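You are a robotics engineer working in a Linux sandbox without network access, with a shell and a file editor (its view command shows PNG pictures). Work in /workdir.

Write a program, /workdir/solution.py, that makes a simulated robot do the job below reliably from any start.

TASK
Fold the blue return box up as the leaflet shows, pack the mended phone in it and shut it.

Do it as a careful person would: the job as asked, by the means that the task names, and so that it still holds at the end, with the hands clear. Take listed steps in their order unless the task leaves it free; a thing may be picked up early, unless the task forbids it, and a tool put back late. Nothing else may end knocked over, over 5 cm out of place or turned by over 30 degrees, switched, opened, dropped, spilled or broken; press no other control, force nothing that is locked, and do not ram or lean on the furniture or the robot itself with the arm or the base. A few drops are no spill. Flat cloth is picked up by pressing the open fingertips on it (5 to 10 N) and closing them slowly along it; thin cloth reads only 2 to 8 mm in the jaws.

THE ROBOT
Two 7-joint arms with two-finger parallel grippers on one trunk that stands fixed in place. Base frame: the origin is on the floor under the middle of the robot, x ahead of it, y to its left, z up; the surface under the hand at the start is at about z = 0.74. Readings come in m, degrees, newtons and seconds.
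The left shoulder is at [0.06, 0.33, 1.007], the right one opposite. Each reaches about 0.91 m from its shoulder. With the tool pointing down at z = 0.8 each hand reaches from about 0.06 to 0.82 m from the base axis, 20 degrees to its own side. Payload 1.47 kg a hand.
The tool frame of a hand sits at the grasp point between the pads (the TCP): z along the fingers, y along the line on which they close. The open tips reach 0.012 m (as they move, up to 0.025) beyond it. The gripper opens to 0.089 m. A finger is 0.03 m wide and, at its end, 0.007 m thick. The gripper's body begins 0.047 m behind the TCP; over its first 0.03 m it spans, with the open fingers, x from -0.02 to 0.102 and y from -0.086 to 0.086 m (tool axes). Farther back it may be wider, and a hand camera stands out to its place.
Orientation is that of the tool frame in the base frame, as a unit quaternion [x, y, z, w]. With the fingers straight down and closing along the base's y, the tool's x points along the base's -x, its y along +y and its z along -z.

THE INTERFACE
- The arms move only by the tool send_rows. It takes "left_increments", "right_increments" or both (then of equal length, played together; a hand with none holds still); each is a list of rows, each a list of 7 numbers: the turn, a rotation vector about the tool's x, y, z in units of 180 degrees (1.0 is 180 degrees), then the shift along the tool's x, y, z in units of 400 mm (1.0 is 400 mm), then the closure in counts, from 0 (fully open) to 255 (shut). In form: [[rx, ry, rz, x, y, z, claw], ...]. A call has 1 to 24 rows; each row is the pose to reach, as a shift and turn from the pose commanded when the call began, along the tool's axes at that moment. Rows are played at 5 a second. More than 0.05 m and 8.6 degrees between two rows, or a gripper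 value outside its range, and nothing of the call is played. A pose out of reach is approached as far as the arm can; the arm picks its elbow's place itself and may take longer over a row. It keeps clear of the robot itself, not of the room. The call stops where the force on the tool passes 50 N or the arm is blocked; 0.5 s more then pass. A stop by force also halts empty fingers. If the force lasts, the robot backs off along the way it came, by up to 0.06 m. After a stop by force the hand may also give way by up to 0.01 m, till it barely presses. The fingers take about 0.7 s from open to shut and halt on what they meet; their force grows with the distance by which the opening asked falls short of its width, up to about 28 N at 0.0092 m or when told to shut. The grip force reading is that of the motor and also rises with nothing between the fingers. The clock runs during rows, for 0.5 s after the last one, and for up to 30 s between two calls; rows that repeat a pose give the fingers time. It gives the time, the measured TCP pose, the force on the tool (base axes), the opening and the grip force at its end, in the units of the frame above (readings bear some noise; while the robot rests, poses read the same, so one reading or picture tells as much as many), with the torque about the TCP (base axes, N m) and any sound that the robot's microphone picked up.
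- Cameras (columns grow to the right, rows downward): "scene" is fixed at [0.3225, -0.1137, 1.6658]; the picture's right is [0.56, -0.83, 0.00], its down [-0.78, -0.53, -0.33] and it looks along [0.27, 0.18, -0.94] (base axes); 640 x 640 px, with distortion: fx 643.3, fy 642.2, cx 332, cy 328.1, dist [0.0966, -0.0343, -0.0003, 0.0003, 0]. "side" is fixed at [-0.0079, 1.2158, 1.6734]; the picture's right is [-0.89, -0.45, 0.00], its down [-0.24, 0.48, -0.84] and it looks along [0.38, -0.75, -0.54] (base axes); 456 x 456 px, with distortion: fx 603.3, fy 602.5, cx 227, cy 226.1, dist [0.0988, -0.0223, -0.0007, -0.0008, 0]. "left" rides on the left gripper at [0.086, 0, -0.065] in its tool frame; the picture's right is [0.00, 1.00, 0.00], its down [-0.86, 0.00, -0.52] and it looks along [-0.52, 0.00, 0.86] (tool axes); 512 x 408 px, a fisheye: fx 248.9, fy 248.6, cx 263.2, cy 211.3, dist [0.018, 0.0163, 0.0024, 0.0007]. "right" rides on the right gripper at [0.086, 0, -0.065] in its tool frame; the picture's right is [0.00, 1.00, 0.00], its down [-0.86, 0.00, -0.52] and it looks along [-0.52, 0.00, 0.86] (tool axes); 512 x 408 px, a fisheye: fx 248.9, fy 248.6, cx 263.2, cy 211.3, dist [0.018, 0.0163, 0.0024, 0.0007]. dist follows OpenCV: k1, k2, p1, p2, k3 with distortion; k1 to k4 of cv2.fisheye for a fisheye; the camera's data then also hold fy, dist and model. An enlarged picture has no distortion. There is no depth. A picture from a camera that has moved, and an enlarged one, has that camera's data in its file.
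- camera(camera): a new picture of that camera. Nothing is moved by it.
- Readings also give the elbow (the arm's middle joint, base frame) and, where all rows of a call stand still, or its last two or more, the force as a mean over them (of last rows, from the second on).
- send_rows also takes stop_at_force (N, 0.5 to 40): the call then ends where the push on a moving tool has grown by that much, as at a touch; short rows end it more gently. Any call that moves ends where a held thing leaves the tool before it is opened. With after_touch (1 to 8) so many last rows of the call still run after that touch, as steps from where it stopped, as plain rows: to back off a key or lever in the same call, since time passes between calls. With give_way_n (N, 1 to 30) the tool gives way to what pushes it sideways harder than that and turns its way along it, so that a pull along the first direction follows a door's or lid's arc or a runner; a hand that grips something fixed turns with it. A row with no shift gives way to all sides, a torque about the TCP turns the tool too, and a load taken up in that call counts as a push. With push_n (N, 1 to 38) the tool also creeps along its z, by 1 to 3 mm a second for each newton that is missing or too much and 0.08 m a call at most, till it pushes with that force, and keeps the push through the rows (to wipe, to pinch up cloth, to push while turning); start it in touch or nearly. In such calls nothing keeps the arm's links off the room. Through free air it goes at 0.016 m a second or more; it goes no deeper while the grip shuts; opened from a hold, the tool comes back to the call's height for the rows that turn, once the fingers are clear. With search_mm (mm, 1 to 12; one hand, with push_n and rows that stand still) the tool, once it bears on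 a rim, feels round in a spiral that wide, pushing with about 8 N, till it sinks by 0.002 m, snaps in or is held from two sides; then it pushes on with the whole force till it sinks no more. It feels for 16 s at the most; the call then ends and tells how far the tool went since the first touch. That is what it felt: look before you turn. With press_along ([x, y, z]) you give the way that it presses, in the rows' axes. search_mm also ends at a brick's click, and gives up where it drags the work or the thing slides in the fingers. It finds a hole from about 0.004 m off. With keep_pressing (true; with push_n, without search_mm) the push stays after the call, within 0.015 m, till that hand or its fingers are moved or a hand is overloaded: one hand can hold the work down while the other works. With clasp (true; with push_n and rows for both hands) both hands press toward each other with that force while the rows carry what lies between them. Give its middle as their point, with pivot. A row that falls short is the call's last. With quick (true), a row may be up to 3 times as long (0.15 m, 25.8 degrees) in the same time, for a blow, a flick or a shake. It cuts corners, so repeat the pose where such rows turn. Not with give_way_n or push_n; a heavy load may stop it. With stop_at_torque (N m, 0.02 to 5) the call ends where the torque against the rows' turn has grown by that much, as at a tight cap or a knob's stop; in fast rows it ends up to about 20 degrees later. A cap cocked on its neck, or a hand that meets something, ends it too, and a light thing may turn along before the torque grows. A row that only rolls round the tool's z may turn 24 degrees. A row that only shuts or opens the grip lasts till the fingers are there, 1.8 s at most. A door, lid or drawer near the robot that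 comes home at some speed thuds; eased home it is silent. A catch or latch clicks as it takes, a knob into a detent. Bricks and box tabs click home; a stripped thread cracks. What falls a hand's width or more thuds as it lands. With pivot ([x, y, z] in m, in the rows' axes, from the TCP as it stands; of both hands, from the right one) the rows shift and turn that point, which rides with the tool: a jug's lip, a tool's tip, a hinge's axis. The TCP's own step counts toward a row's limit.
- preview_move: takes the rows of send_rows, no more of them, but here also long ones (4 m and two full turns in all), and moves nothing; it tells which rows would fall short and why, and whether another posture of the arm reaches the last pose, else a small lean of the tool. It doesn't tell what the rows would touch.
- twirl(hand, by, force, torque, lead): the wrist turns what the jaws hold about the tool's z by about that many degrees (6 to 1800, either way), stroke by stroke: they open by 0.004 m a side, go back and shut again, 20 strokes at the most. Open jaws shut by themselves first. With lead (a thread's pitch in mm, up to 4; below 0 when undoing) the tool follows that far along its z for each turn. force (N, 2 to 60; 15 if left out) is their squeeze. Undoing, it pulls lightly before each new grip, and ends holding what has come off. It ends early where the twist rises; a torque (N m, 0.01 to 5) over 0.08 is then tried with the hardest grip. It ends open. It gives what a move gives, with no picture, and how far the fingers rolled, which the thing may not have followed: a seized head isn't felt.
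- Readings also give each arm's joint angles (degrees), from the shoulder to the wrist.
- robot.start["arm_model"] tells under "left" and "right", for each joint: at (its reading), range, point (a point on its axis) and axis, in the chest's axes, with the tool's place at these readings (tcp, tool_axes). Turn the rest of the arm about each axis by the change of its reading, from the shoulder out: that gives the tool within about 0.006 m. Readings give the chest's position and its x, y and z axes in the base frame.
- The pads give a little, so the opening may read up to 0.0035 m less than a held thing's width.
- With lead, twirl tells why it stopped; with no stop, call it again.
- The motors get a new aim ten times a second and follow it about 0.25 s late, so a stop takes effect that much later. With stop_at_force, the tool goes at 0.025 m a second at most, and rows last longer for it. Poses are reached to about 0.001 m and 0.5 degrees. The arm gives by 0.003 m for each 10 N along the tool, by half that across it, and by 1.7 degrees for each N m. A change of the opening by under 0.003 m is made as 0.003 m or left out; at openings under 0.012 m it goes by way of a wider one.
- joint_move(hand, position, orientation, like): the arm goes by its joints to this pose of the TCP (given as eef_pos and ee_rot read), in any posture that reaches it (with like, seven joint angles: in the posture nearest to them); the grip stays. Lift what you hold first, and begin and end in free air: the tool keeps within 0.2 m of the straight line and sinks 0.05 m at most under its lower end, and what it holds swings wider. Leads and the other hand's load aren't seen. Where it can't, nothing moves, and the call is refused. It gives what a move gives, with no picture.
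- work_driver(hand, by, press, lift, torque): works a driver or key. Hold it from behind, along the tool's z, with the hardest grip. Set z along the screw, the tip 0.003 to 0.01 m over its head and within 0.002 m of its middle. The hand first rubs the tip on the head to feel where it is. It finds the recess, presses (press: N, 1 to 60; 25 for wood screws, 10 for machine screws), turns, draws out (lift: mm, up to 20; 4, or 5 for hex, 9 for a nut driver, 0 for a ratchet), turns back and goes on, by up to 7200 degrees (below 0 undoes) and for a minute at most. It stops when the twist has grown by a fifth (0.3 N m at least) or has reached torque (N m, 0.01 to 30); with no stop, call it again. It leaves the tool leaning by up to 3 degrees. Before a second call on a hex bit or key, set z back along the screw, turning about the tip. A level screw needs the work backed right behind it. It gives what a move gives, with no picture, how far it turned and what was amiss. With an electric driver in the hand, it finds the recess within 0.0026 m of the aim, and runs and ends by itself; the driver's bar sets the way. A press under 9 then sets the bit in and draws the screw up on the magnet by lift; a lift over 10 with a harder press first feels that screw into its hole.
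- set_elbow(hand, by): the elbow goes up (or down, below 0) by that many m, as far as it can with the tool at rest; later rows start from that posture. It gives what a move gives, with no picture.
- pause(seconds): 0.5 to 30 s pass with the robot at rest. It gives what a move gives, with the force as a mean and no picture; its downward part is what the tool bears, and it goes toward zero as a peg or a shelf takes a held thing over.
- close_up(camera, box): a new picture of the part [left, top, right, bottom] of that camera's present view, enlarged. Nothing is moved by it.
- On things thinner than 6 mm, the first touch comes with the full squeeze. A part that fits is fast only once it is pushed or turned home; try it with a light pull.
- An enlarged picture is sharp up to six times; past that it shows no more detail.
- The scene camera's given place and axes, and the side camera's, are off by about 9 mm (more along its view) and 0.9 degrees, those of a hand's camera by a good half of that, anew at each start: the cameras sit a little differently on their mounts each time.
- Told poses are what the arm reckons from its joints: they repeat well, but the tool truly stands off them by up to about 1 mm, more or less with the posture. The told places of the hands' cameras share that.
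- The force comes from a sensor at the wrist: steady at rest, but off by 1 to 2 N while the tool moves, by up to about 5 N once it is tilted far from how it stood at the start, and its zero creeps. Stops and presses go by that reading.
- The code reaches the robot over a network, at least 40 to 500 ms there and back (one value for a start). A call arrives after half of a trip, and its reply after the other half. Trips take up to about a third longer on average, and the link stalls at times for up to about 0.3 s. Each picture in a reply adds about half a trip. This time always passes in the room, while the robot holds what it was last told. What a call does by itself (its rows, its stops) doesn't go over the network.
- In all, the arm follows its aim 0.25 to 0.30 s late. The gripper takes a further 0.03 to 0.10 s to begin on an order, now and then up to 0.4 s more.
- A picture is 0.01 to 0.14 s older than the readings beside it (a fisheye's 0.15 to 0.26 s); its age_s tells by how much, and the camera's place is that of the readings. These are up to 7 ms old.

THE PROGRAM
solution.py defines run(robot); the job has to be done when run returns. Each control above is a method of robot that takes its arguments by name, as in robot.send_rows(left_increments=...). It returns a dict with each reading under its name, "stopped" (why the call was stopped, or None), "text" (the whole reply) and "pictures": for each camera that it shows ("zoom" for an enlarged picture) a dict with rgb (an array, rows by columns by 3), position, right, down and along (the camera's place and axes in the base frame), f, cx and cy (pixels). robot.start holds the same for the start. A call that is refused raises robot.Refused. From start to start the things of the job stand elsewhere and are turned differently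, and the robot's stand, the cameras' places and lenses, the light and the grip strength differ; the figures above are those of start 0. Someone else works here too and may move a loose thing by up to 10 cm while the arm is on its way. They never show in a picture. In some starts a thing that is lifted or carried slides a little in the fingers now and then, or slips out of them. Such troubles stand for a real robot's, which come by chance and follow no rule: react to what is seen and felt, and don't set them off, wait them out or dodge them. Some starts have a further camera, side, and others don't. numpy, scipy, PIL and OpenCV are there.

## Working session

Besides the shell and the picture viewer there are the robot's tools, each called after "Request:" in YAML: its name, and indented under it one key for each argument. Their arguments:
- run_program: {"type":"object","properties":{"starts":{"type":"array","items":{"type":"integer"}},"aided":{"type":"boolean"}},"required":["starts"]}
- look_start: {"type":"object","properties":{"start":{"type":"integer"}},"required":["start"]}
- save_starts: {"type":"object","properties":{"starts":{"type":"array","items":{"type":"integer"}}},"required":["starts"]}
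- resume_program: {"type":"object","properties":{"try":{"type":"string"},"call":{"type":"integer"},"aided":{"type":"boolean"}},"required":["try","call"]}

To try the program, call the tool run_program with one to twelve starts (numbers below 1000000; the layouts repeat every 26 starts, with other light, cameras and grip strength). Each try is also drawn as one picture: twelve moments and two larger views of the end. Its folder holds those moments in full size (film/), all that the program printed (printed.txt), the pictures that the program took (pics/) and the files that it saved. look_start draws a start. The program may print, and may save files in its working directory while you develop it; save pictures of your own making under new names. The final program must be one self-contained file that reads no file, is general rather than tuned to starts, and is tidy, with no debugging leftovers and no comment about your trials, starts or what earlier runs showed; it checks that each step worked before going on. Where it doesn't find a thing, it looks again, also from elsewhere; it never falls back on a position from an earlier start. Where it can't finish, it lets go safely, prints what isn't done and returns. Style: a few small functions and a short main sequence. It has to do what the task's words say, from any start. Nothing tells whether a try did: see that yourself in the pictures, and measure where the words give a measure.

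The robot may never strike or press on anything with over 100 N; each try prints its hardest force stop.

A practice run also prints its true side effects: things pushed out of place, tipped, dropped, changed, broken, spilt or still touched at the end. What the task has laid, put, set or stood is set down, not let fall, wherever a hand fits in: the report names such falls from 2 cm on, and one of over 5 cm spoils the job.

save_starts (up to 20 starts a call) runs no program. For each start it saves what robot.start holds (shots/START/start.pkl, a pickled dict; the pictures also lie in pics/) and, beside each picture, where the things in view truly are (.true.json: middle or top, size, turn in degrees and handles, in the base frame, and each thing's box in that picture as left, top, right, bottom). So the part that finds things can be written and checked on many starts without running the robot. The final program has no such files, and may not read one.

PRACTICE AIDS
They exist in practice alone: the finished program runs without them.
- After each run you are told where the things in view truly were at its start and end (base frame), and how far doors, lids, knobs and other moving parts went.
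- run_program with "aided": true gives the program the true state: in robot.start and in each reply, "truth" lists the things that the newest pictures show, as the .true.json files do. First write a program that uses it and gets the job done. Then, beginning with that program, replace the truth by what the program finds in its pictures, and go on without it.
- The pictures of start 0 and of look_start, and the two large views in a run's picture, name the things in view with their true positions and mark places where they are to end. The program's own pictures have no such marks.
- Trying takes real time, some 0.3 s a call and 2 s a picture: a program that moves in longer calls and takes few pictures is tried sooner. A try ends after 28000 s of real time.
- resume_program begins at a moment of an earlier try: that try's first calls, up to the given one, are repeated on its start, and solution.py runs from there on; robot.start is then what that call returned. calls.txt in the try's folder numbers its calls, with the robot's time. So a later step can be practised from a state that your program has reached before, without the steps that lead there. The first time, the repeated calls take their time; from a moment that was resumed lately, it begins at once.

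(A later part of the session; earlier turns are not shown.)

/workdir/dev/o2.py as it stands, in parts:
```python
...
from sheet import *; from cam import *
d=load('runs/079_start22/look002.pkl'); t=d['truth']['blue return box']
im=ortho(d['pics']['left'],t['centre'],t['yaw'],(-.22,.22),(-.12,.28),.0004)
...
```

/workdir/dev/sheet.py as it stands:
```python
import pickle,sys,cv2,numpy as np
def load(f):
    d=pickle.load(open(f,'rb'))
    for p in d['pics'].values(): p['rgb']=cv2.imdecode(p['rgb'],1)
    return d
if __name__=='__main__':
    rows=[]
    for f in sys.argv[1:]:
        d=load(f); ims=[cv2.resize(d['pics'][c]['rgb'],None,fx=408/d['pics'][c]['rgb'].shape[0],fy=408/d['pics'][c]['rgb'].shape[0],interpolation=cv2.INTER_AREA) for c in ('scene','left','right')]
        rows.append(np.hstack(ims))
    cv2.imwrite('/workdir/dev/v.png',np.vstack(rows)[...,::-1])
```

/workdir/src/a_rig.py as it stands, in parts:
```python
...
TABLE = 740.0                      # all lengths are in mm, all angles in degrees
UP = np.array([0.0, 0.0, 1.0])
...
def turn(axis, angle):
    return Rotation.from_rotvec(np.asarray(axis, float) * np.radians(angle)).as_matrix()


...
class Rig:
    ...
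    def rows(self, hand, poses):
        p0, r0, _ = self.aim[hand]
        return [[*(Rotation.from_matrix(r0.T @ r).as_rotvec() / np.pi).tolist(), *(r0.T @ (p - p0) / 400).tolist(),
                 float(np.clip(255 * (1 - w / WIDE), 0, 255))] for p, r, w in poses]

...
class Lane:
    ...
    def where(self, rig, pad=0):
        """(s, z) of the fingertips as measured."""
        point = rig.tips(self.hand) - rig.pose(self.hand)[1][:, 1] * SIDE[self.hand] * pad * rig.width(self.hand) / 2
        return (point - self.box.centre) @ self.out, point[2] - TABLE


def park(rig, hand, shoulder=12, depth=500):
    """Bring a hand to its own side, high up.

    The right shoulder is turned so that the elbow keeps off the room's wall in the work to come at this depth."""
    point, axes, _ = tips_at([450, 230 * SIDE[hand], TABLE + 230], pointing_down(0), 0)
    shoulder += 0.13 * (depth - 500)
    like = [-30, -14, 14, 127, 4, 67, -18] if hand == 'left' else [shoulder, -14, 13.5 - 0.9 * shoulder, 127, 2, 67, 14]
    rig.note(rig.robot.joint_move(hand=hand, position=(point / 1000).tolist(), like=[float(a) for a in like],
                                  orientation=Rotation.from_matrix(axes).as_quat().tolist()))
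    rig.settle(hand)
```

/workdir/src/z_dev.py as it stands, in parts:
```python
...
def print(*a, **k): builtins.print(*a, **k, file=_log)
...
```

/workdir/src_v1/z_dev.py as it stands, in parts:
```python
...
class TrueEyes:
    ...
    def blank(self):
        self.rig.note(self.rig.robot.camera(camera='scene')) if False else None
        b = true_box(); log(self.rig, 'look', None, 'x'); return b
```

View /workdir/dev/v.png

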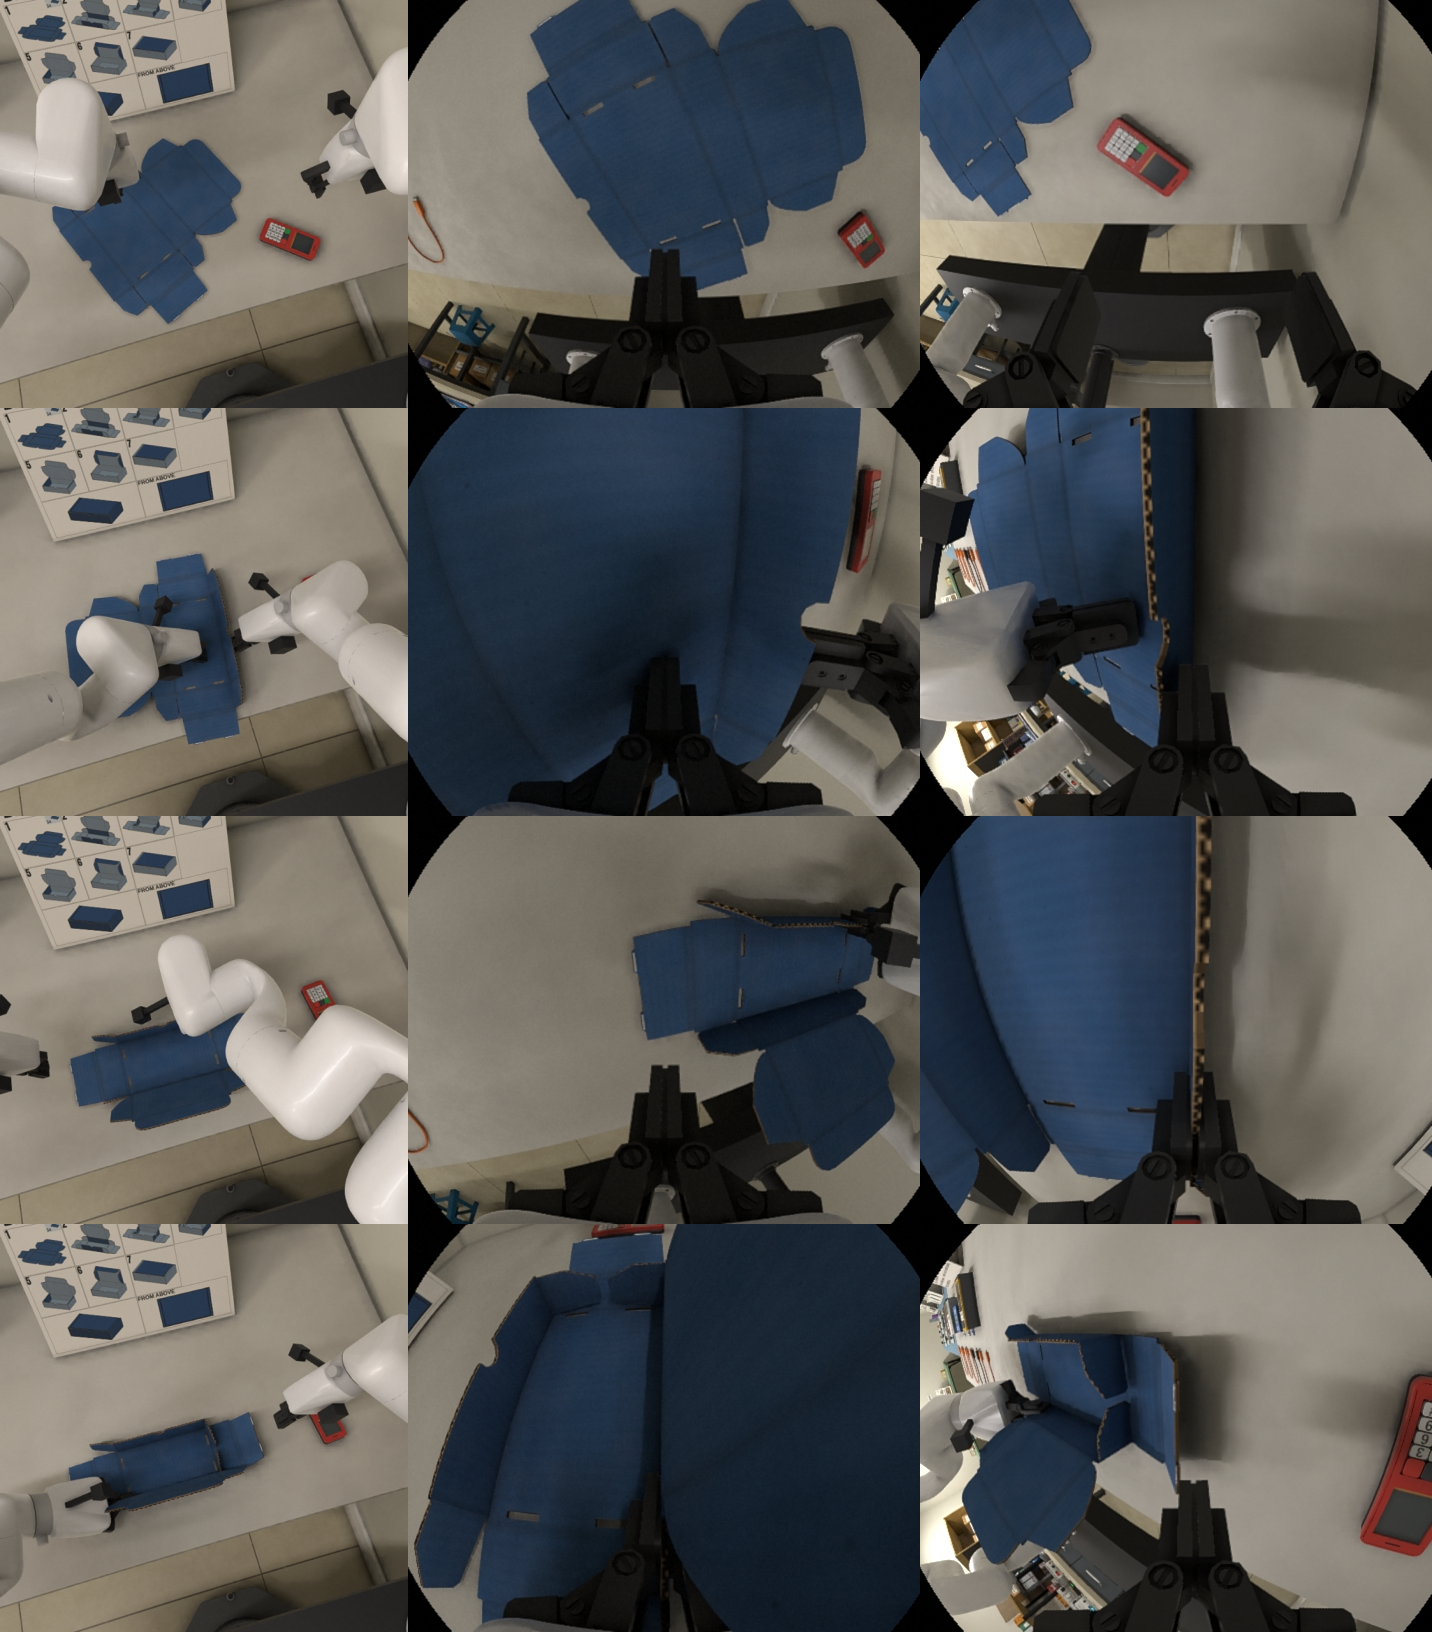

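```bash
cd /workdir; cat > src/b_blank.py <<'E'


def cut_blank():
    """The panels of the flat blank by name: parent, direction and distance of the hinge, and outline."""
    def both(half):
        return half + [(-x, y) for x, y in half[::-1]]

    panels = {
        'floor': (None, None, 0, both([(98.3, -56.4), (98.3, 56.4)])),
        'front wall': ('floor', (0, -1), 56.4, both([(4, -94), (9, -98), (11, -104.5), (95, -104.5), (95, -56.4)])),
        'back wall': ('floor', (0, 1), 56.4, both([(95, 56.4), (95, 104.7)])),
        'lid': ('back wall', (0, 1), 104.7, both([(87, 104.7), (87, 214.3)])),
        'tuck flap': ('lid', (0, 1), 214.3, both([(83.5, 214.3), (83.5, 240), (80, 250), (71, 257.5), (61, 260)]))}
    ear = [(95, 58), (149, 58), (149, 87), (122, 100), (95, 104.5)]
    for side, sign in (('left', -1), ('right', 1)):
        for name, parent, hinge, outline in (
                ('front ear', 'front wall', 95, [(x, -y) for x, y in ear]),
                ('back ear', 'back wall', 95, ear),
                ('outer wall', 'floor', 98.3, [(98.3, -56), (146.2, -56), (146.2, 56), (98.3, 56)]),
                ('wall top', side + ' outer wall', 146.2, [(146.2, -55), (153.2, -55), (153.2, 55), (146.2, 55)]),
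                ('inner wall', side + ' wall top', 153.2, [(153.2, -54), (201.5, -51.5), (201.5, 51.5), (153.2, 54)]),
                ('lid wing', 'lid', 87, [(87, 105), (99, 112), (110, 123), (128, 156), (128, 197), (87, 211)])):
            panels[f'{side} {name}'] = (parent, (sign, 0), hinge, [(sign * x, y) for x, y in outline])
    return panels


PANELS = cut_blank()
NAMES = list(PANELS)


class Card:
    """The blank as a jointed model.

    Its state is the floor's x, y, z, yaw and two tilts, followed by the angle of each other panel's hinge."""

    def __init__(self):
        self.labels = np.full((600, 600), 255, np.uint8)
        self.turned_by = np.zeros((len(NAMES), len(NAMES) + 2), bool)
        self.turned_by[:, :3] = True
        borders = []
        for k, (parent, _, _, outline) in enumerate(PANELS.values()):
            outline = np.array(outline, np.float32)
            cv2.fillPoly(self.labels, [np.int32((outline + 300) * 16)], k, shift=4)
            if parent:
                self.turned_by[k] = self.turned_by[NAMES.index(parent)]
                self.turned_by[k, k + 2] = True
            for a, b in zip(outline, np.roll(outline, -1, axis=0)):
                length = np.linalg.norm(b - a)
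                outward = np.array([b[1] - a[1], a[0] - b[0]]) / length * np.sign(cv2.contourArea(outline, True))
                borders += [(k, *(a + (b - a) * s / length), *outward) for s in np.arange(length % 5 / 2 + 2.5, length - 2, 5)]
        borders = np.array(borders)
        self.owner, self.border, self.outward = borders[:, 0].astype(int), borders[:, 1:3], borders[:, 3:]
        self.cut = self.label(self.border + 2 * self.outward) == 255
        grid = np.mgrid[-300:300:8, -300:300:8].reshape(2, -1).T
        self.inside = grid[self.label(grid) < 255]

    def label(self, points):
        """Which panel lies at these points of the flat blank."""
        index = np.clip(np.rint(points + 300), 0, 599).astype(int)
        return self.labels[index[..., 1], index[..., 0]]

    def fold(self, state):
        """Each panel's axes and origin, and each joint's axis and pivot."""
        origin, axes = state[:3] + 1.5 * UP, turn(UP, state[3])
        joints = [(UP, origin), (axes[:, 0], origin), (axes[:, 1], origin)]
        frames = [(axes @ turn([1, 0, 0], state[4]) @ turn([0, 1, 0], state[5]), origin)]
        for (parent, way, distance, _), angle in zip(list(PANELS.values())[1:], state[6:]):
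            axes, origin = frames[NAMES.index(parent)]
            axis, pivot = axes @ [way[1], -way[0], 0], origin + axes[:, :2] @ way * distance
            swing = turn(axis, angle)
            frames.append((swing @ axes, pivot + swing @ (origin - pivot)))
            joints.append((axis, pivot))
        return [np.array(column) for column in (*zip(*frames), *zip(*joints))]

    def place(self, state, points):
        """Where points of the flat blank are in this state."""
        axes, origins, _, _ = self.fold(state)
        points = np.asarray(points, float)
        owner = self.label(points)
        return np.einsum('nij,nj->ni', axes[owner, :, :2], points) + origins[owner]

    def contour(self, view, axes, origins):
        """The border points at which this view should show blue ending: points, outward normals, owners, mm a pixel."""
        eyes = np.einsum('pji,pj->pi', axes, view.eye - origins)
        faces = 1.5 * np.sign(eyes[:, 2])
        own = axes[self.owner]
        points = np.einsum('nij,nj->ni', own, np.c_[self.border, faces[self.owner]]) + origins[self.owner]
        outward = np.einsum('nij,nj->ni', own[:, :, :2], self.outward)
        rays = points - view.eye
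        normals = np.cross(rays, np.cross(outward, own[:, :, 2]))
        normals *= (np.sign((normals * outward).sum(1)) / np.linalg.norm(normals, axis=1))[:, None]
        scale = np.linalg.norm(rays, axis=1) / view.lens['f']

        def depths(pixels):
            ways = (rays + pixels * scale[:, None] * normals) @ axes
            far = (faces - eyes[:, 2])[:, None] / ways[..., 2]
            hit = self.label(eyes[:, None, :2] + far[..., None] * ways[..., :2]) == np.arange(len(axes))[:, None]
            return np.where(hit & (far > 0), far, np.inf)

        inner, outer = depths(-3), depths(3).min(0)
        brown = self.cut & ((outward * rays).sum(1) < 0) & (np.abs((own[:, :, 2] * normals).sum(1)) > 0.8 * scale)
        keep = (inner.argmin(0) == self.owner) & np.isfinite(inner.min(0)) & (np.isinf(outer) | brown & (outer > 1.02)) & view.sees(points)
        return points[keep], normals[keep], self.owner[keep], scale[keep]


CARD = Card()
E
cat > src/b_eyes.py <<'E'


class View:
    """One picture, with its camera's place corrected by what is known of the mount."""

    def __init__(self, camera, picture, mount):
        self.camera, self.lens = camera, picture
        red, green, blue = cv2.split(cv2.GaussianBlur(picture['rgb'].astype(np.float32), (0, 0), 0.7))
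        self.tint, self.blue = blue - red, (blue - red) / (red + green + blue + 30)
        self.red = (red - np.maximum(green, blue)) / (red + green + blue + 30)
        self.mount(mount)

    def mount(self, correction):
        axes = np.array([self.lens[axis] for axis in ('right', 'down', 'along')])
        self.eye = 1000 * np.array(self.lens['position']) + correction[:3] @ axes
        self.axes = turn(correction[3:], 1).T @ axes

    def project(self, points):
        x, y, z = np.moveaxis((points - self.eye) @ self.axes.T, -1, 0)
        k, radius = self.lens['dist'], np.hypot(x, y) + 1e-9
        angle = np.minimum(np.arctan2(radius, z), 1.5)
        if self.lens['model'] == 'fisheye':
            bent = angle * np.polyval([*k[::-1], 1], angle ** 2)
            x, y = x * bent / radius, y * bent / radius
        else:
            square = np.minimum(np.tan(angle), 1) ** 2
            x, y, bend = x * square ** 0.5 / radius, y * square ** 0.5 / radius, np.polyval([k[4], k[1], k[0], 1], square)
            x, y = (x * bend + 2 * k[2] * x * y + k[3] * (square + 2 * x * x), y * bend + 2 * k[3] * x * y + k[2] * (square + 2 * y * y))
        return np.stack([self.lens['f'] * x + self.lens['cx'], self.lens['fy'] * y + self.lens['cy']], -1)

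    def sees(self, points):
        pixels, size = self.project(points), np.array(self.blue.shape[::-1])
        lit = self.lens['model'] != 'fisheye' or np.linalg.norm(pixels - size / 2, axis=-1) < 0.52 * size[0]
        return np.all((pixels > 4) & (pixels < size - 5), axis=-1) & lit

    def sample(self, image, pixels):
        return cv2.remap(image, pixels.astype(np.float32), None, cv2.INTER_LINEAR, borderMode=cv2.BORDER_REPLICATE)

    def edges(self, points, normals, scale, span):
        """How far along its normal the blue ends at each point, within about span; nan where it does not."""
        if not len(points):
            return np.zeros(0)
        step, offsets = np.maximum(scale, span / 9), np.arange(-12, 13)
        start = self.project(points)
        pixels = start[:, None] + offsets[:, None] * (self.project(points + normals * step[:, None]) - start)[:, None]
        tint, blue = self.sample(self.tint, pixels), self.sample(self.blue, pixels)
        fall = tint[:, 1:-3] - tint[:, 3:-1]
        ends = (blue[:, :-4] > 0.12) & (blue[:, 4:] < np.minimum(0.5 * blue[:, :-4], blue[:, :-4] - 0.1))
        ends = ends[:, 1:-1] & (fall[:, 1:-1] >= np.maximum(fall[:, :-2], fall[:, 2:])) & (fall[:, 1:-1] > 4)
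        best = np.where(ends, np.abs(offsets[3:-3]), 99).argmin(1)
        before, peak, after = (fall[np.arange(len(best)), best + k] for k in range(3))
        found = (best - 9 + 0.5 * (after - before) / (2 * peak - before - after + 1e-6).clip(1e-6)) * step
        return np.where(ends.any(1) & (np.abs(found) < np.maximum(span, 2 * scale)), found, np.nan)


def agreement(views, state, span):
    """How many of the model's border points lie on an edge in these views, and how many there are."""
    axes, origins, _, _ = CARD.fold(state)
    hits = count = 0
    for view in views:
        points, normals, _, scale = CARD.contour(view, axes, origins)
        off = view.edges(points, normals, scale, 2 * span)
        hits, count = hits + np.nansum(np.exp(-(off / np.maximum(span, scale)) ** 2)), count + len(off)
    return hits, count


def fit(views, state, leeway, spans, mounts=None):
    """Draw the model onto the edges in the views; given mounts, these are corrected too."""
    guess = np.r_[state, np.zeros(6 * len(CAMERAS))]
    leeway = np.r_[leeway, np.concatenate([MOUNT_LEEWAY[camera] if mounts else np.full(6, 1e-4) for camera in CAMERAS])]
    values, size = guess.copy(), len(state)
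    for span in spans:
        axes, origins, joints, pivots = CARD.fold(values[:size])
        normal, pull = np.diag(leeway ** -2), (guess - values) / leeway ** 2
        for view in views:
            points, normals, owner, scale = CARD.contour(view, axes, origins)
            off = view.edges(points, normals, scale, span)
            points, normals, owner, scale, off = (a[np.isfinite(off)] for a in (points, normals, owner, scale, off))
            slope, at = np.zeros((len(off), len(values))), size + 6 * CAMERAS.index(view.camera)
            slope[:, :3] = normals
            slope[:, 3:size] = np.radians(np.einsum('nji,ni->nj', np.cross(joints, points[:, None] - pivots), normals)) * CARD.turned_by[owner]
            slope[:, at:at + 6] = -np.c_[normals @ view.axes.T, np.radians(np.cross(points - view.eye, normals) @ view.axes.T)]
            spread = np.hypot(0.5 * scale, span / 5)
            weight = 0.2 / (spread ** 2 + off ** 2 / 2) / (1 + (off / spread / 3) ** 2)
            normal, pull = normal + slope.T @ (weight[:, None] * slope), pull + slope.T @ (weight * off)
        values += np.linalg.solve(normal, pull)
        if mounts:
            mounts.update(zip(CAMERAS, values[size:].reshape(-1, 6)))
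            for view in views:
                view.mount(mounts[view.camera])
    return values[:size]


def search(views, state):
    """The few places on the table where the model, folded as it is, covers most blue."""
    cell, corner = 6, np.array([0, -560, TABLE])
    grid = np.stack([*np.mgrid[:190, :190] * cell, np.zeros((190, 190))], -1) + corner
    shape = CARD.place(np.r_[np.zeros(6), state[6:]], CARD.inside)
    levels = np.rint(shape[:, 2] / 24)
    maps = {level: np.mean([(view.sample(view.blue, view.project(grid + 24 * level * UP)) > 0.12) * view.sees(grid + 24 * level * UP)
                            for view in views], axis=0, dtype=np.float32) for level in np.unique(levels)}
    found = []
    for yaw in range(-180, 180, 6):
        cells, cover = np.rint(shape @ turn(UP, yaw)[:2].T / cell).astype(int) + 50, 0
        for level, blue in maps.items():
            stamp = np.zeros((101, 101), np.float32)
            np.add.at(stamp, tuple(cells[levels == level].T), 1)
            cover = cover + cv2.filter2D(blue, -1, stamp, borderType=cv2.BORDER_CONSTANT)
        found.append((cover.max(), *grid.reshape(-1, 3)[cover.argmax()], yaw))
    peaks = [this for k, this in enumerate(found) if this >= max(found[k - 1], found[(k + 1) % len(found)])]
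    return [np.r_[place[1:], 0, 0, state[6:]] for place in sorted(peaks, reverse=True)[:4]]


CAMERAS = ['scene', 'left', 'right']
MOUNT_LEEWAY = {'scene': [10, 10, 15, 1, 1, 1], 'left': [5, 5, 5, 0.6, 0.6, 0.6], 'right': [5, 5, 5, 0.6, 0.6, 0.6]}
FLAT = np.r_[50, 50, 0.05, 20, 0.02, 0.02, np.full(16, 0.05)]
E
cat > dev/pv.py <<'E'
import sys,glob,pickle,time; sys.path.insert(0,'/workdir/dev')
for f in ('a_rig','b_blank','b_eyes'): exec(open(f'/workdir/src/{f}.py').read())
np.set_printoptions(suppress=True,precision=1,linewidth=170)
from sheet import load
def truth_state(T):
    t=T['blue return box']; s=np.r_[1000*np.array(t['centre'][:2]),TABLE,t['yaw'],0,0,[T[n]['now'] if n in T else 0 for n in NAMES[1:]]]
    return s
def score(views,s,span=1.5):
    h,c=agreement(views,s,span); return h-0.3*c
def calib(run):
    D=[load(f) for f in sorted(glob.glob(run+'/look*.pkl'))[:8]]
    mounts={c:np.zeros(6) for c in CAMERAS}
    sc=[View('scene',D[i]['pics']['scene'],mounts['scene']) for i in (0,7)]
    hv=[View(h,d['pics'][h],mounts[h]) for d in D[1:7] for h in [d['tag'].split()[1]]]
    s=max((fit(sc[1:],c,FLAT,(16,10,6,4)) for c in search(sc[1:],np.zeros(22))),key=lambda s:score(sc[1:],s,3))
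    s0=s.copy()
    s=fit(sc+hv,s,FLAT,(40,40,30,20,14,9,6,4,3,2,2),mounts)
    return s,mounts,sc+hv,truth_state(D[0]['truth']),s0
def draw(view,s,span=3,zoom=1):
    im=cv2.resize(view.lens['rgb'],None,fx=zoom,fy=zoom,interpolation=cv2.INTER_CUBIC); axes,o,_,_=CARD.fold(s)
    P,n,_,sc=CARD.contour(view,axes,o); off=view.edges(P,n,sc,span)
    for p,e in zip((view.project(P)+.5)*zoom-.5,off): cv2.circle(im,np.int32(np.rint(p)).tolist(),1,(255,0,0) if np.isnan(e) else (0,255,0) if abs(e)<1 else (255,255,0),-1)
    return im
if __name__=='__main__':
    for run in sorted(glob.glob('/workdir/runs/07[59]_*')):
        t=time.time(); s,m,V,T,s0=calib(run)
        print(run[-11:],'scene only',s0[:4]-T[:4],'err',s[:4]-T[:4],[f'{h/c:.2f}' for h,c in (agreement([v],s,1) for v in V)],f'{time.time()-t:.1f}s'); print('     ',*m.values())
E
python3 dev/pv.py
```

```text
075_start18 scene only [-2.8  8.7 -0.  -0.8] err [-0.7 -0.2 -0.  -0.9] ['0.86', '0.86', '0.79', '0.83', '0.74', '0.76', '0.77', '0.75'] 0.5s
      [-14.9  -4.1 -23.8   0.1   1.4   0.2] [ 3.6 -0.5 -6.5 -0.7 -0.2  0.5] [ 0.3  2.6 -2.2  0.4 -0.4  0.9]
/075_start2 scene only [21.4 -6.3  0.   0.6] err [-1.4  0.6  0.   1. ] ['0.77', '0.77', '0.78', '0.79', '0.78', '0.79', '0.80', '0.79'] 0.5s
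      [-4.4  9.4 -6.5 -0.7  0.2 -0.4] [ 1.   1.  -1.  -0.   0.6 -0.2] [-5.  -1.3  3.   0.5 -0.1 -0.7]
075_start22 scene only [-6.2  8.7  0.   0. ] err [ 0.6  0.3  0.  -0.2] ['0.71', '0.71', '0.75', '0.77', '0.69', '0.71', '0.69', '0.69'] 0.5s
      [11.2  3.7  5.8  0.4 -0.1  0.3] [ 2.5 -1.2 -3.8 -0.2 -0.1 -0.4] [ 1.4  5.7 10.6 -0.3 -0.4  0.6]
/075_start5 scene only [-18.1   4.1  -0.   -0.5] err [-0.7 -0.8 -0.   0.3] ['0.80', '0.81', '0.81', '0.75', '0.72', '0.82', '0.82', '0.74'] 0.5s
      [  6.7   2.1 -16.5   1.    0.4  -0.8] [-1.7  0.8 -5.4 -0.3  0.6 -0.5] [ 6.6 -0.9  4.5 -0.2  0.5 -0.2]
079_start18 scene only [-2.9  8.8 -0.  -0.8] err [-0.4 -0.9 -0.  -1.1] ['0.86', '0.86', '0.81', '0.85', '0.75', '0.78', '0.78', '0.76'] 0.5s
      [-15.3  -4.8 -23.6   0.1   1.5   0.4] [ 4.4 -0.6 -6.6 -0.7 -0.3  0.6] [ 0.9  2.8 -3.1  0.4 -0.6  1. ]
/079_start2 scene only [21.4 -6.3  0.   0.6] err [-1.3  0.4  0.   0.9] ['0.77', '0.77', '0.81', '0.79', '0.79', '0.81', '0.81', '0.77'] 0.5s
      [-4.9  9.8 -6.6 -0.7  0.2 -0.3] [ 1.1  0.9 -0.9 -0.   0.6 -0.1] [-4.7 -1.7  2.9  0.4 -0.2 -0.6]
079_start22 scene only [-6.2  8.7  0.  -0. ] err [ 0.6  0.3  0.  -0.2] ['0.70', '0.71', '0.74', '0.78', '0.70', '0.70', '0.69', '0.68'] 0.5s
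      [11.1  3.6  5.8  0.4 -0.1  0.2] [ 2.5 -1.2 -3.7 -0.2 -0.1 -0.4] [ 1.5  5.8 10.6 -0.3 -0.4  0.5]
/079_start5 scene only [-18.3   4.3  -0.   -0.5] err [-0.8 -0.9 -0.   0.2] ['0.82', '0.83', '0.80', '0.74', '0.73', '0.81', '0.81', '0.73'] 0.5s
      [  6.4   2.3 -16.6   1.    0.4  -0.7] [-1.3  0.8 -5.4 -0.3  0.6 -0.4] [ 6.7 -0.7  4.5 -0.2  0.4 -0.2]
```

```bash
cd /workdir; cat > dev/o2.py <<'E'
exec(open('/workdir/dev/pv.py').read().split("if __name__")[0])
res=.25; xs=np.arange(-10,215,res); ys=np.arange(270,-115,-res); X,Y=np.meshgrid(xs,ys); st=[]
for run in sorted(glob.glob('/workdir/runs/079_*')):
    s,m,V,T,s0=calib(run)
    for v in V[2:]:
        for sg in (1,-1):
            P=np.stack([sg*X,Y,np.full_like(X,3.)],-1)@turn(UP,s[3]).T+s[:3]
            st.append(v.sample(v.lens['rgb'],v.project(P)))
im=np.median(st,0); im=np.clip((im-15)*1.8,0,255).astype(np.uint8); im0=im.copy()
for n,(_,_,_,o) in PANELS.items():
    for p in o: cv2.circle(im,(int((p[0]+10)/res),int((270-p[1])/res)),2,(255,0,0),-1)
for x in range(0,215,10): cv2.line(im,(int((x+10)/res),0),(int((x+10)/res),14 if x%50 else 30),(0,0,0))
cv2.imwrite('/workdir/dev/v.png',im[...,::-1]); np.save('/workdir/dev/mosaic.npy',np.median(st,0))
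E
python3 dev/o2.py
```

```text
(no output)
```

View /workdir/dev/v.png

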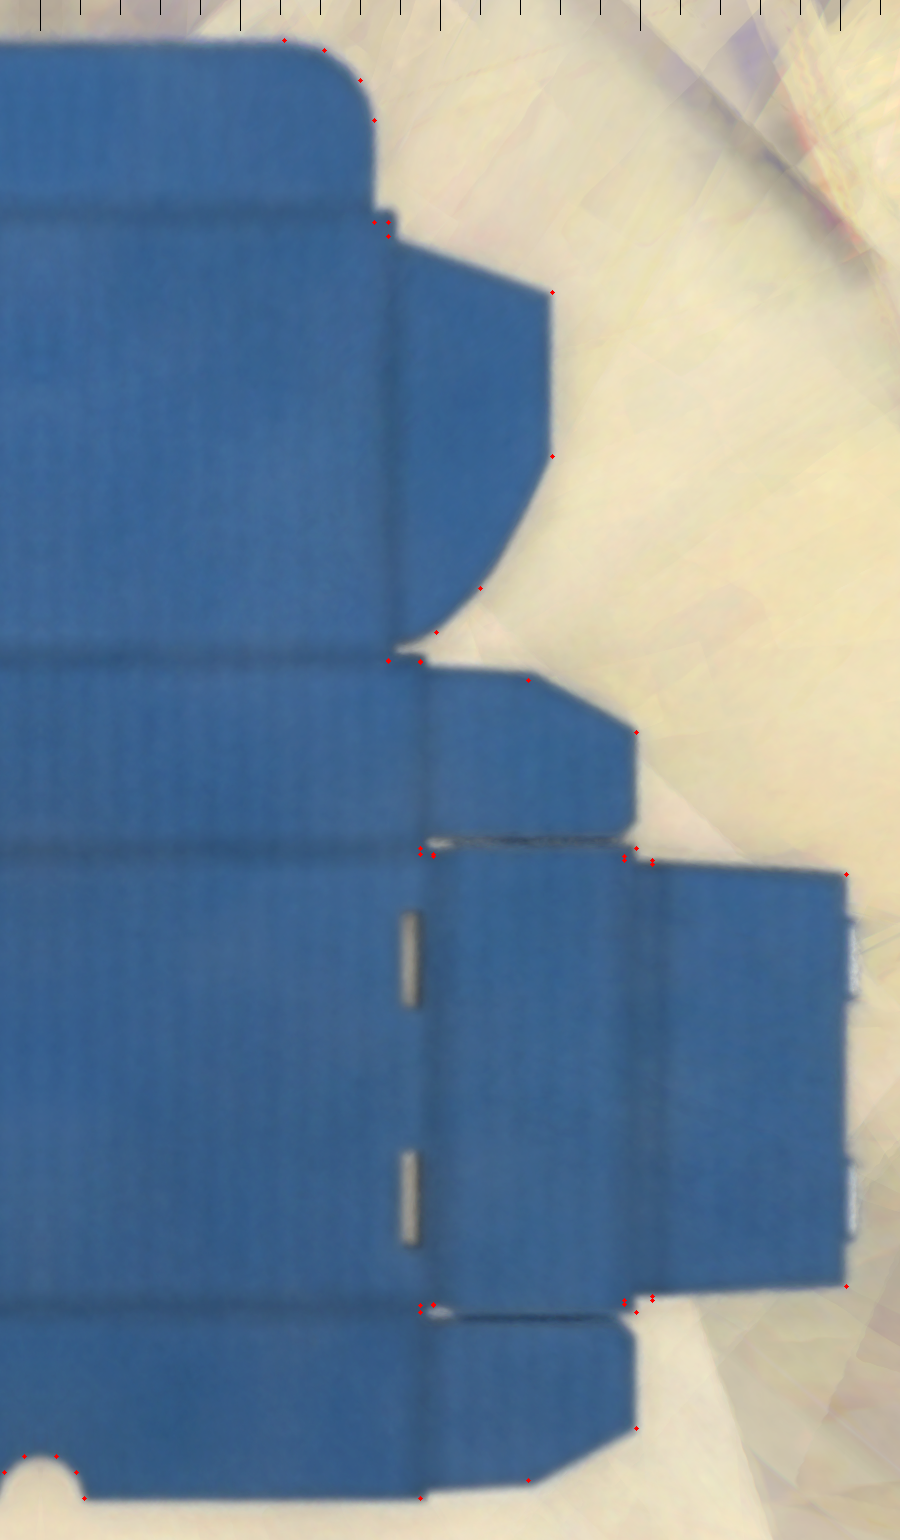

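```bash
cd /workdir; python3 - <<'E'
p='src/b_blank.py'; s=open(p).read()
a=s.index("    panels = {"); b=s.index("            panels[f'")
s=s[:a]+'''    panels = {
        'floor': (None, None, 0, both([(98.3, -56.4), (98.3, 56.4)])),
        'front wall': ('floor', (0, -1), 56.4, both([(4, -94.5), (9, -98.5), (11, -105), (96.5, -105), (96.5, -56.4)])),
        'back wall': ('floor', (0, 1), 56.4, both([(96.5, 56.4), (96.5, 105.5)])),
        'lid': ('back wall', (0, 1), 104.7, both([(89, 105.5), (89, 217)])),
        'tuck flap': ('lid', (0, 1), 214.3, both([(83.7, 217), (83.7, 239), (80, 250), (72, 257), (62, 259.3)]))}
    ear = [(96.5, 60), (145, 60), (149, 64), (149, 87.5), (124, 101.5), (96.5, 103)]
    for side, sign in (('left', -1), ('right', 1)):
        for name, parent, hinge, outline in (
                ('front ear', 'front wall', 95, [(x, -y) for x, y in ear]),
                ('back ear', 'back wall', 95, ear),
                ('outer wall', 'floor', 98.3, [(98.3, -58), (148, -58), (148, 58), (98.3, 58)]),
                ('wall top', side + ' outer wall', 146.2, [(148, -54.5), (153.2, -54.5), (153.2, 54.5), (148, 54.5)]),
                ('inner wall', side + ' wall top', 153.2, [(153.2, -54.3), (201.7, -51.7), (201.7, 51.7), (153.2, 54.3)]),
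                ('lid wing', 'lid', 87, [(89, 108.3), (98.5, 112), (112.5, 127), (128, 155.5), (128, 196.7), (89, 210)])):
'''+s[b:]
open(p,'w').write(s)
E
cat > dev/pv2.py <<'E'
exec(open('/workdir/dev/pv.py').read().split("if __name__")[0])
AB=[''.join(w[0] for w in n.split()) for n in NAMES]; AB[0]='f'
LOOSE=np.r_[20,20,1.5,10,2,2,np.full(16,5.)]
res={}
for run in sorted(glob.glob('/workdir/runs/079_*')):
    s,m,V,T,s0=calib(run); print(run[-11:],'calib',s[:4]-T[:4],[f'{h/c:.2f}' for h,c in (agreement([v],s,1) for v in V)])
    for f in sorted(glob.glob(run+'/look*.pkl'))[8:]:
        d=load(f); T=truth_state(d['truth']); V=[View(c,d['pics'][c],m[c]) for c in CAMERAS]
        s=fit(V,T,LOOSE,(6,4,3,2,2)); e=s-T; h,c=agreement(V,s,1.5)
        if 'start22' in run and not d['tag'].startswith('phone'): print(f[-7:-4],d['tag'].split('<')[0][4:14].ljust(10),e[:6],f'{h:.0f}/{c}',' '.join(f'{AB[k+1]}{x:+.0f}' for k,x in enumerate(e[6:]) if abs(x)>2.5))
        axes,o,_,_=CARD.fold(s)
        for v in V[1:]:
            P,n,ow,sc=CARD.contour(v,axes,o); off=v.edges(P,n,sc,4)
            loc=np.einsum('nji,nj->ni',axes[ow],P-o[ow]); nl=np.einsum('nji,nj->ni',axes[ow],n)
            for l,k,x,q,z in zip(loc,ow,off,nl,sc):
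                i=np.argmin(np.abs(CARD.border-l[:2]).sum(1)+99*(CARD.owner!=k)); w=CARD.outward[i]*[np.sign(l[0]),1]
                if z<1.3 and np.isfinite(x) and abs(q[2])<.7: res.setdefault((NAMES[k].replace('left ','').replace('right ',''),round(np.degrees(np.arctan2(w[1],w[0]))),int(np.sign(l[2]))),[]).append(x)
print('; '.join(f'{k[0]} {k[1]} {"in" if k[2]>0 else "out"} {np.median(v):+.1f}({len(v)})' for k,v in sorted(res.items()) if len(v)>40 and abs(np.median(v))>.35))
E
python3 dev/pv2.py
```

```text
079_start18 calib [-0.5 -1.  -0.  -1.2] ['0.94', '0.94', '0.87', '0.91', '0.83', '0.83', '0.83', '0.83']
/079_start2 calib [-1.2  0.3  0.   0.9] ['0.85', '0.85', '0.90', '0.85', '0.85', '0.89', '0.87', '0.87']
079_start22 calib [ 0.5  0.4  0.  -0.2] ['0.77', '0.79', '0.81', '0.85', '0.80', '0.71', '0.78', '0.78']
011 square_up  [ 0.9  0.5  0.5 -0.2  0.2  0.1] 414/540 l-3 lwt-3 liw-4
012 square_up  [-0.5 -0.9  0.5 -0.8  0.   0.2] 395/603 l-3 rfe-3
013 square_up  [-0.6 -0.9  0.2 -0.5  0.7  0.3] 390/621 
014 square_up  [-1.5 -0.6 -0.1 -0.6  0.8  0.5] 365/625 l-3 rlw-3
015 raise_fron [-1.6 -0.6  0.3 -0.6  0.4  0.1] 420/631 fw+5 l-3
016 raise_fron [-1.9 -2.2  2.6 -0.2 -4.   0.2] 298/638 bw-3 l-3 row+4
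017 set_wall   [-1.4 -0.7  0.4 -0.9 -2.1  0. ] 290/603 l-3 low+4
018 set_wall   [-2.2 -1.   0.6 -0.1 -1.2 -0.9] 136/679 fw-6 lbe-3 low+3 row+3
019 raise_back [-2.2 -1.   0.6 -0.1 -1.3 -1. ] 140/679 fw-6 lbe-3 low+3 row+3
020 raise_back [-1.  -1.  -0.6 -0.1  0.2 -0.2] 451/671 lbe+3
021 set_wall   [-1.2  0.9 -1.3 -0.  -1.9  0.1] 224/456 fw-5 tf+4 llw-3 rfe+5
022 set_wall   [-1.3 -0.2 -0.  -0.1 -0.2 -0.2] 402/583 
023 turn_box   [-1.3 -0.5 -0.6 -0.1  0.5 -0. ] 382/572 
024 fold_sides [-0.7 -0.3 -0.9 -0.6 -0.3 -0.2] 396/692 
025 fold_side  [ 0.5  0.4  0.5 -0.4 -1.8 -0.2] 292/577 llw-4
026 fold_side  [-0.3  0.5  1.5 -0.6 -0.9 -0.2] 378/666 lfe+4
027 fold_side  [-0.8  0.6  1.7 -0.4 -0.6 -0.1] 358/689 lfe+3
028 fold_sides [-0.1  0.1  0.8 -0.5 -1.8 -0.3] 220/498 bw+4 l-3 low-3
029 fold_side  [-0.2 -0.6 -0.8 -0.4  0.2 -0.5] 266/426 low-3
030 fold_side  [ 0.5  0.3 -2.  -0.4  0.5 -0.4] 365/636 bw-3 low-4 rbe-3
031 fold_side  [-0.3  1.  -2.2 -0.5  0.3 -0.5] 372/567 low-4
032 fold_lid_p [ 0.8  2.3  2.7 -0.5 -0.4 -0.6] 235/499 low-6
033 fold_lid_p [ 2.4  1.4  0.5 -0.1 -2.1 -0.4] 306/512 bw-3 l+4 tf+3 low-6 lwt-4
034 fold_lid_p [ 2.1  0.8  0.6 -0.1 -1.5 -0.4] 360/566 l+4 low-5 row-3
035 pack_phone [ 0.2 -1.2 -0.3 -0.7 -0.4 -0.1] 327/558 row-5
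036 pack_phone [ 0.1 -0.8  3.  -0.7 -2.3 -0.2] 296/476 bw+4 l-3
039 pack_phone [-0.5 -3.2  1.2 -0.7 -2.9 -0. ] 273/411 fw+4 l+5 low-5
040            [-0.1 -1.6  0.1 -0.7 -0.2 -0.2] 282/474 low-6 row-3
041            [ 0.8  1.   1.2 -0.2 -1.5 -0.6] 246/435 fw-3 llw+4 row-3
042 run        [-0.5 -0.7  0.8 -0.3  0.5 -0.3] 292/392 bw-4 low-4 row-3
/079_start5 calib [-0.6 -0.8 -0.   0.3] ['0.91', '0.92', '0.89', '0.82', '0.83', '0.88', '0.90', '0.80']
back wall 90 in +1.1(72); front wall -163 in -0.9(59); front wall -129 in -0.5(83); front wall 0 out -0.4(85); lid wing -69 in -0.4(198); tuck flap 19 in -0.6(98); tuck flap 49 in -0.6(120)
```

```bash
cd /workdir; cat > dev/pv3.py <<'E'
exec(open('/workdir/dev/pv.py').read().split("if __name__")[0])
LOOSE=np.r_[20,20,1.5,10,2,2,np.full(16,5.)]
run='/workdir/runs/'+sys.argv[1]; s,m,V,T,s0=calib(run); rows=[]
for k in sys.argv[2:]:
    d=load(f'{run}/look{k}.pkl'); T=truth_state(d['truth']); V=[View(c,d['pics'][c],m[c]) for c in CAMERAS]
    s=fit(V,T,LOOSE,(6,4,3,2,2)); u,v=np.int32(V[0].project(s[:3]+20*UP)*1.5); im=draw(V[0],s,zoom=1.5); u=np.clip(u,256,704); v=np.clip(v,204,756)
    rows.append(np.hstack([im[v-204:v+204,u-256:u+256]]+[draw(v,s) for v in V[1:]]))
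cv2.imwrite('/workdir/dev/v.png',np.vstack(rows)[...,::-1])
E
python3 dev/pv3.py 079_start22 018 032 039
```

```text
(no output)
```

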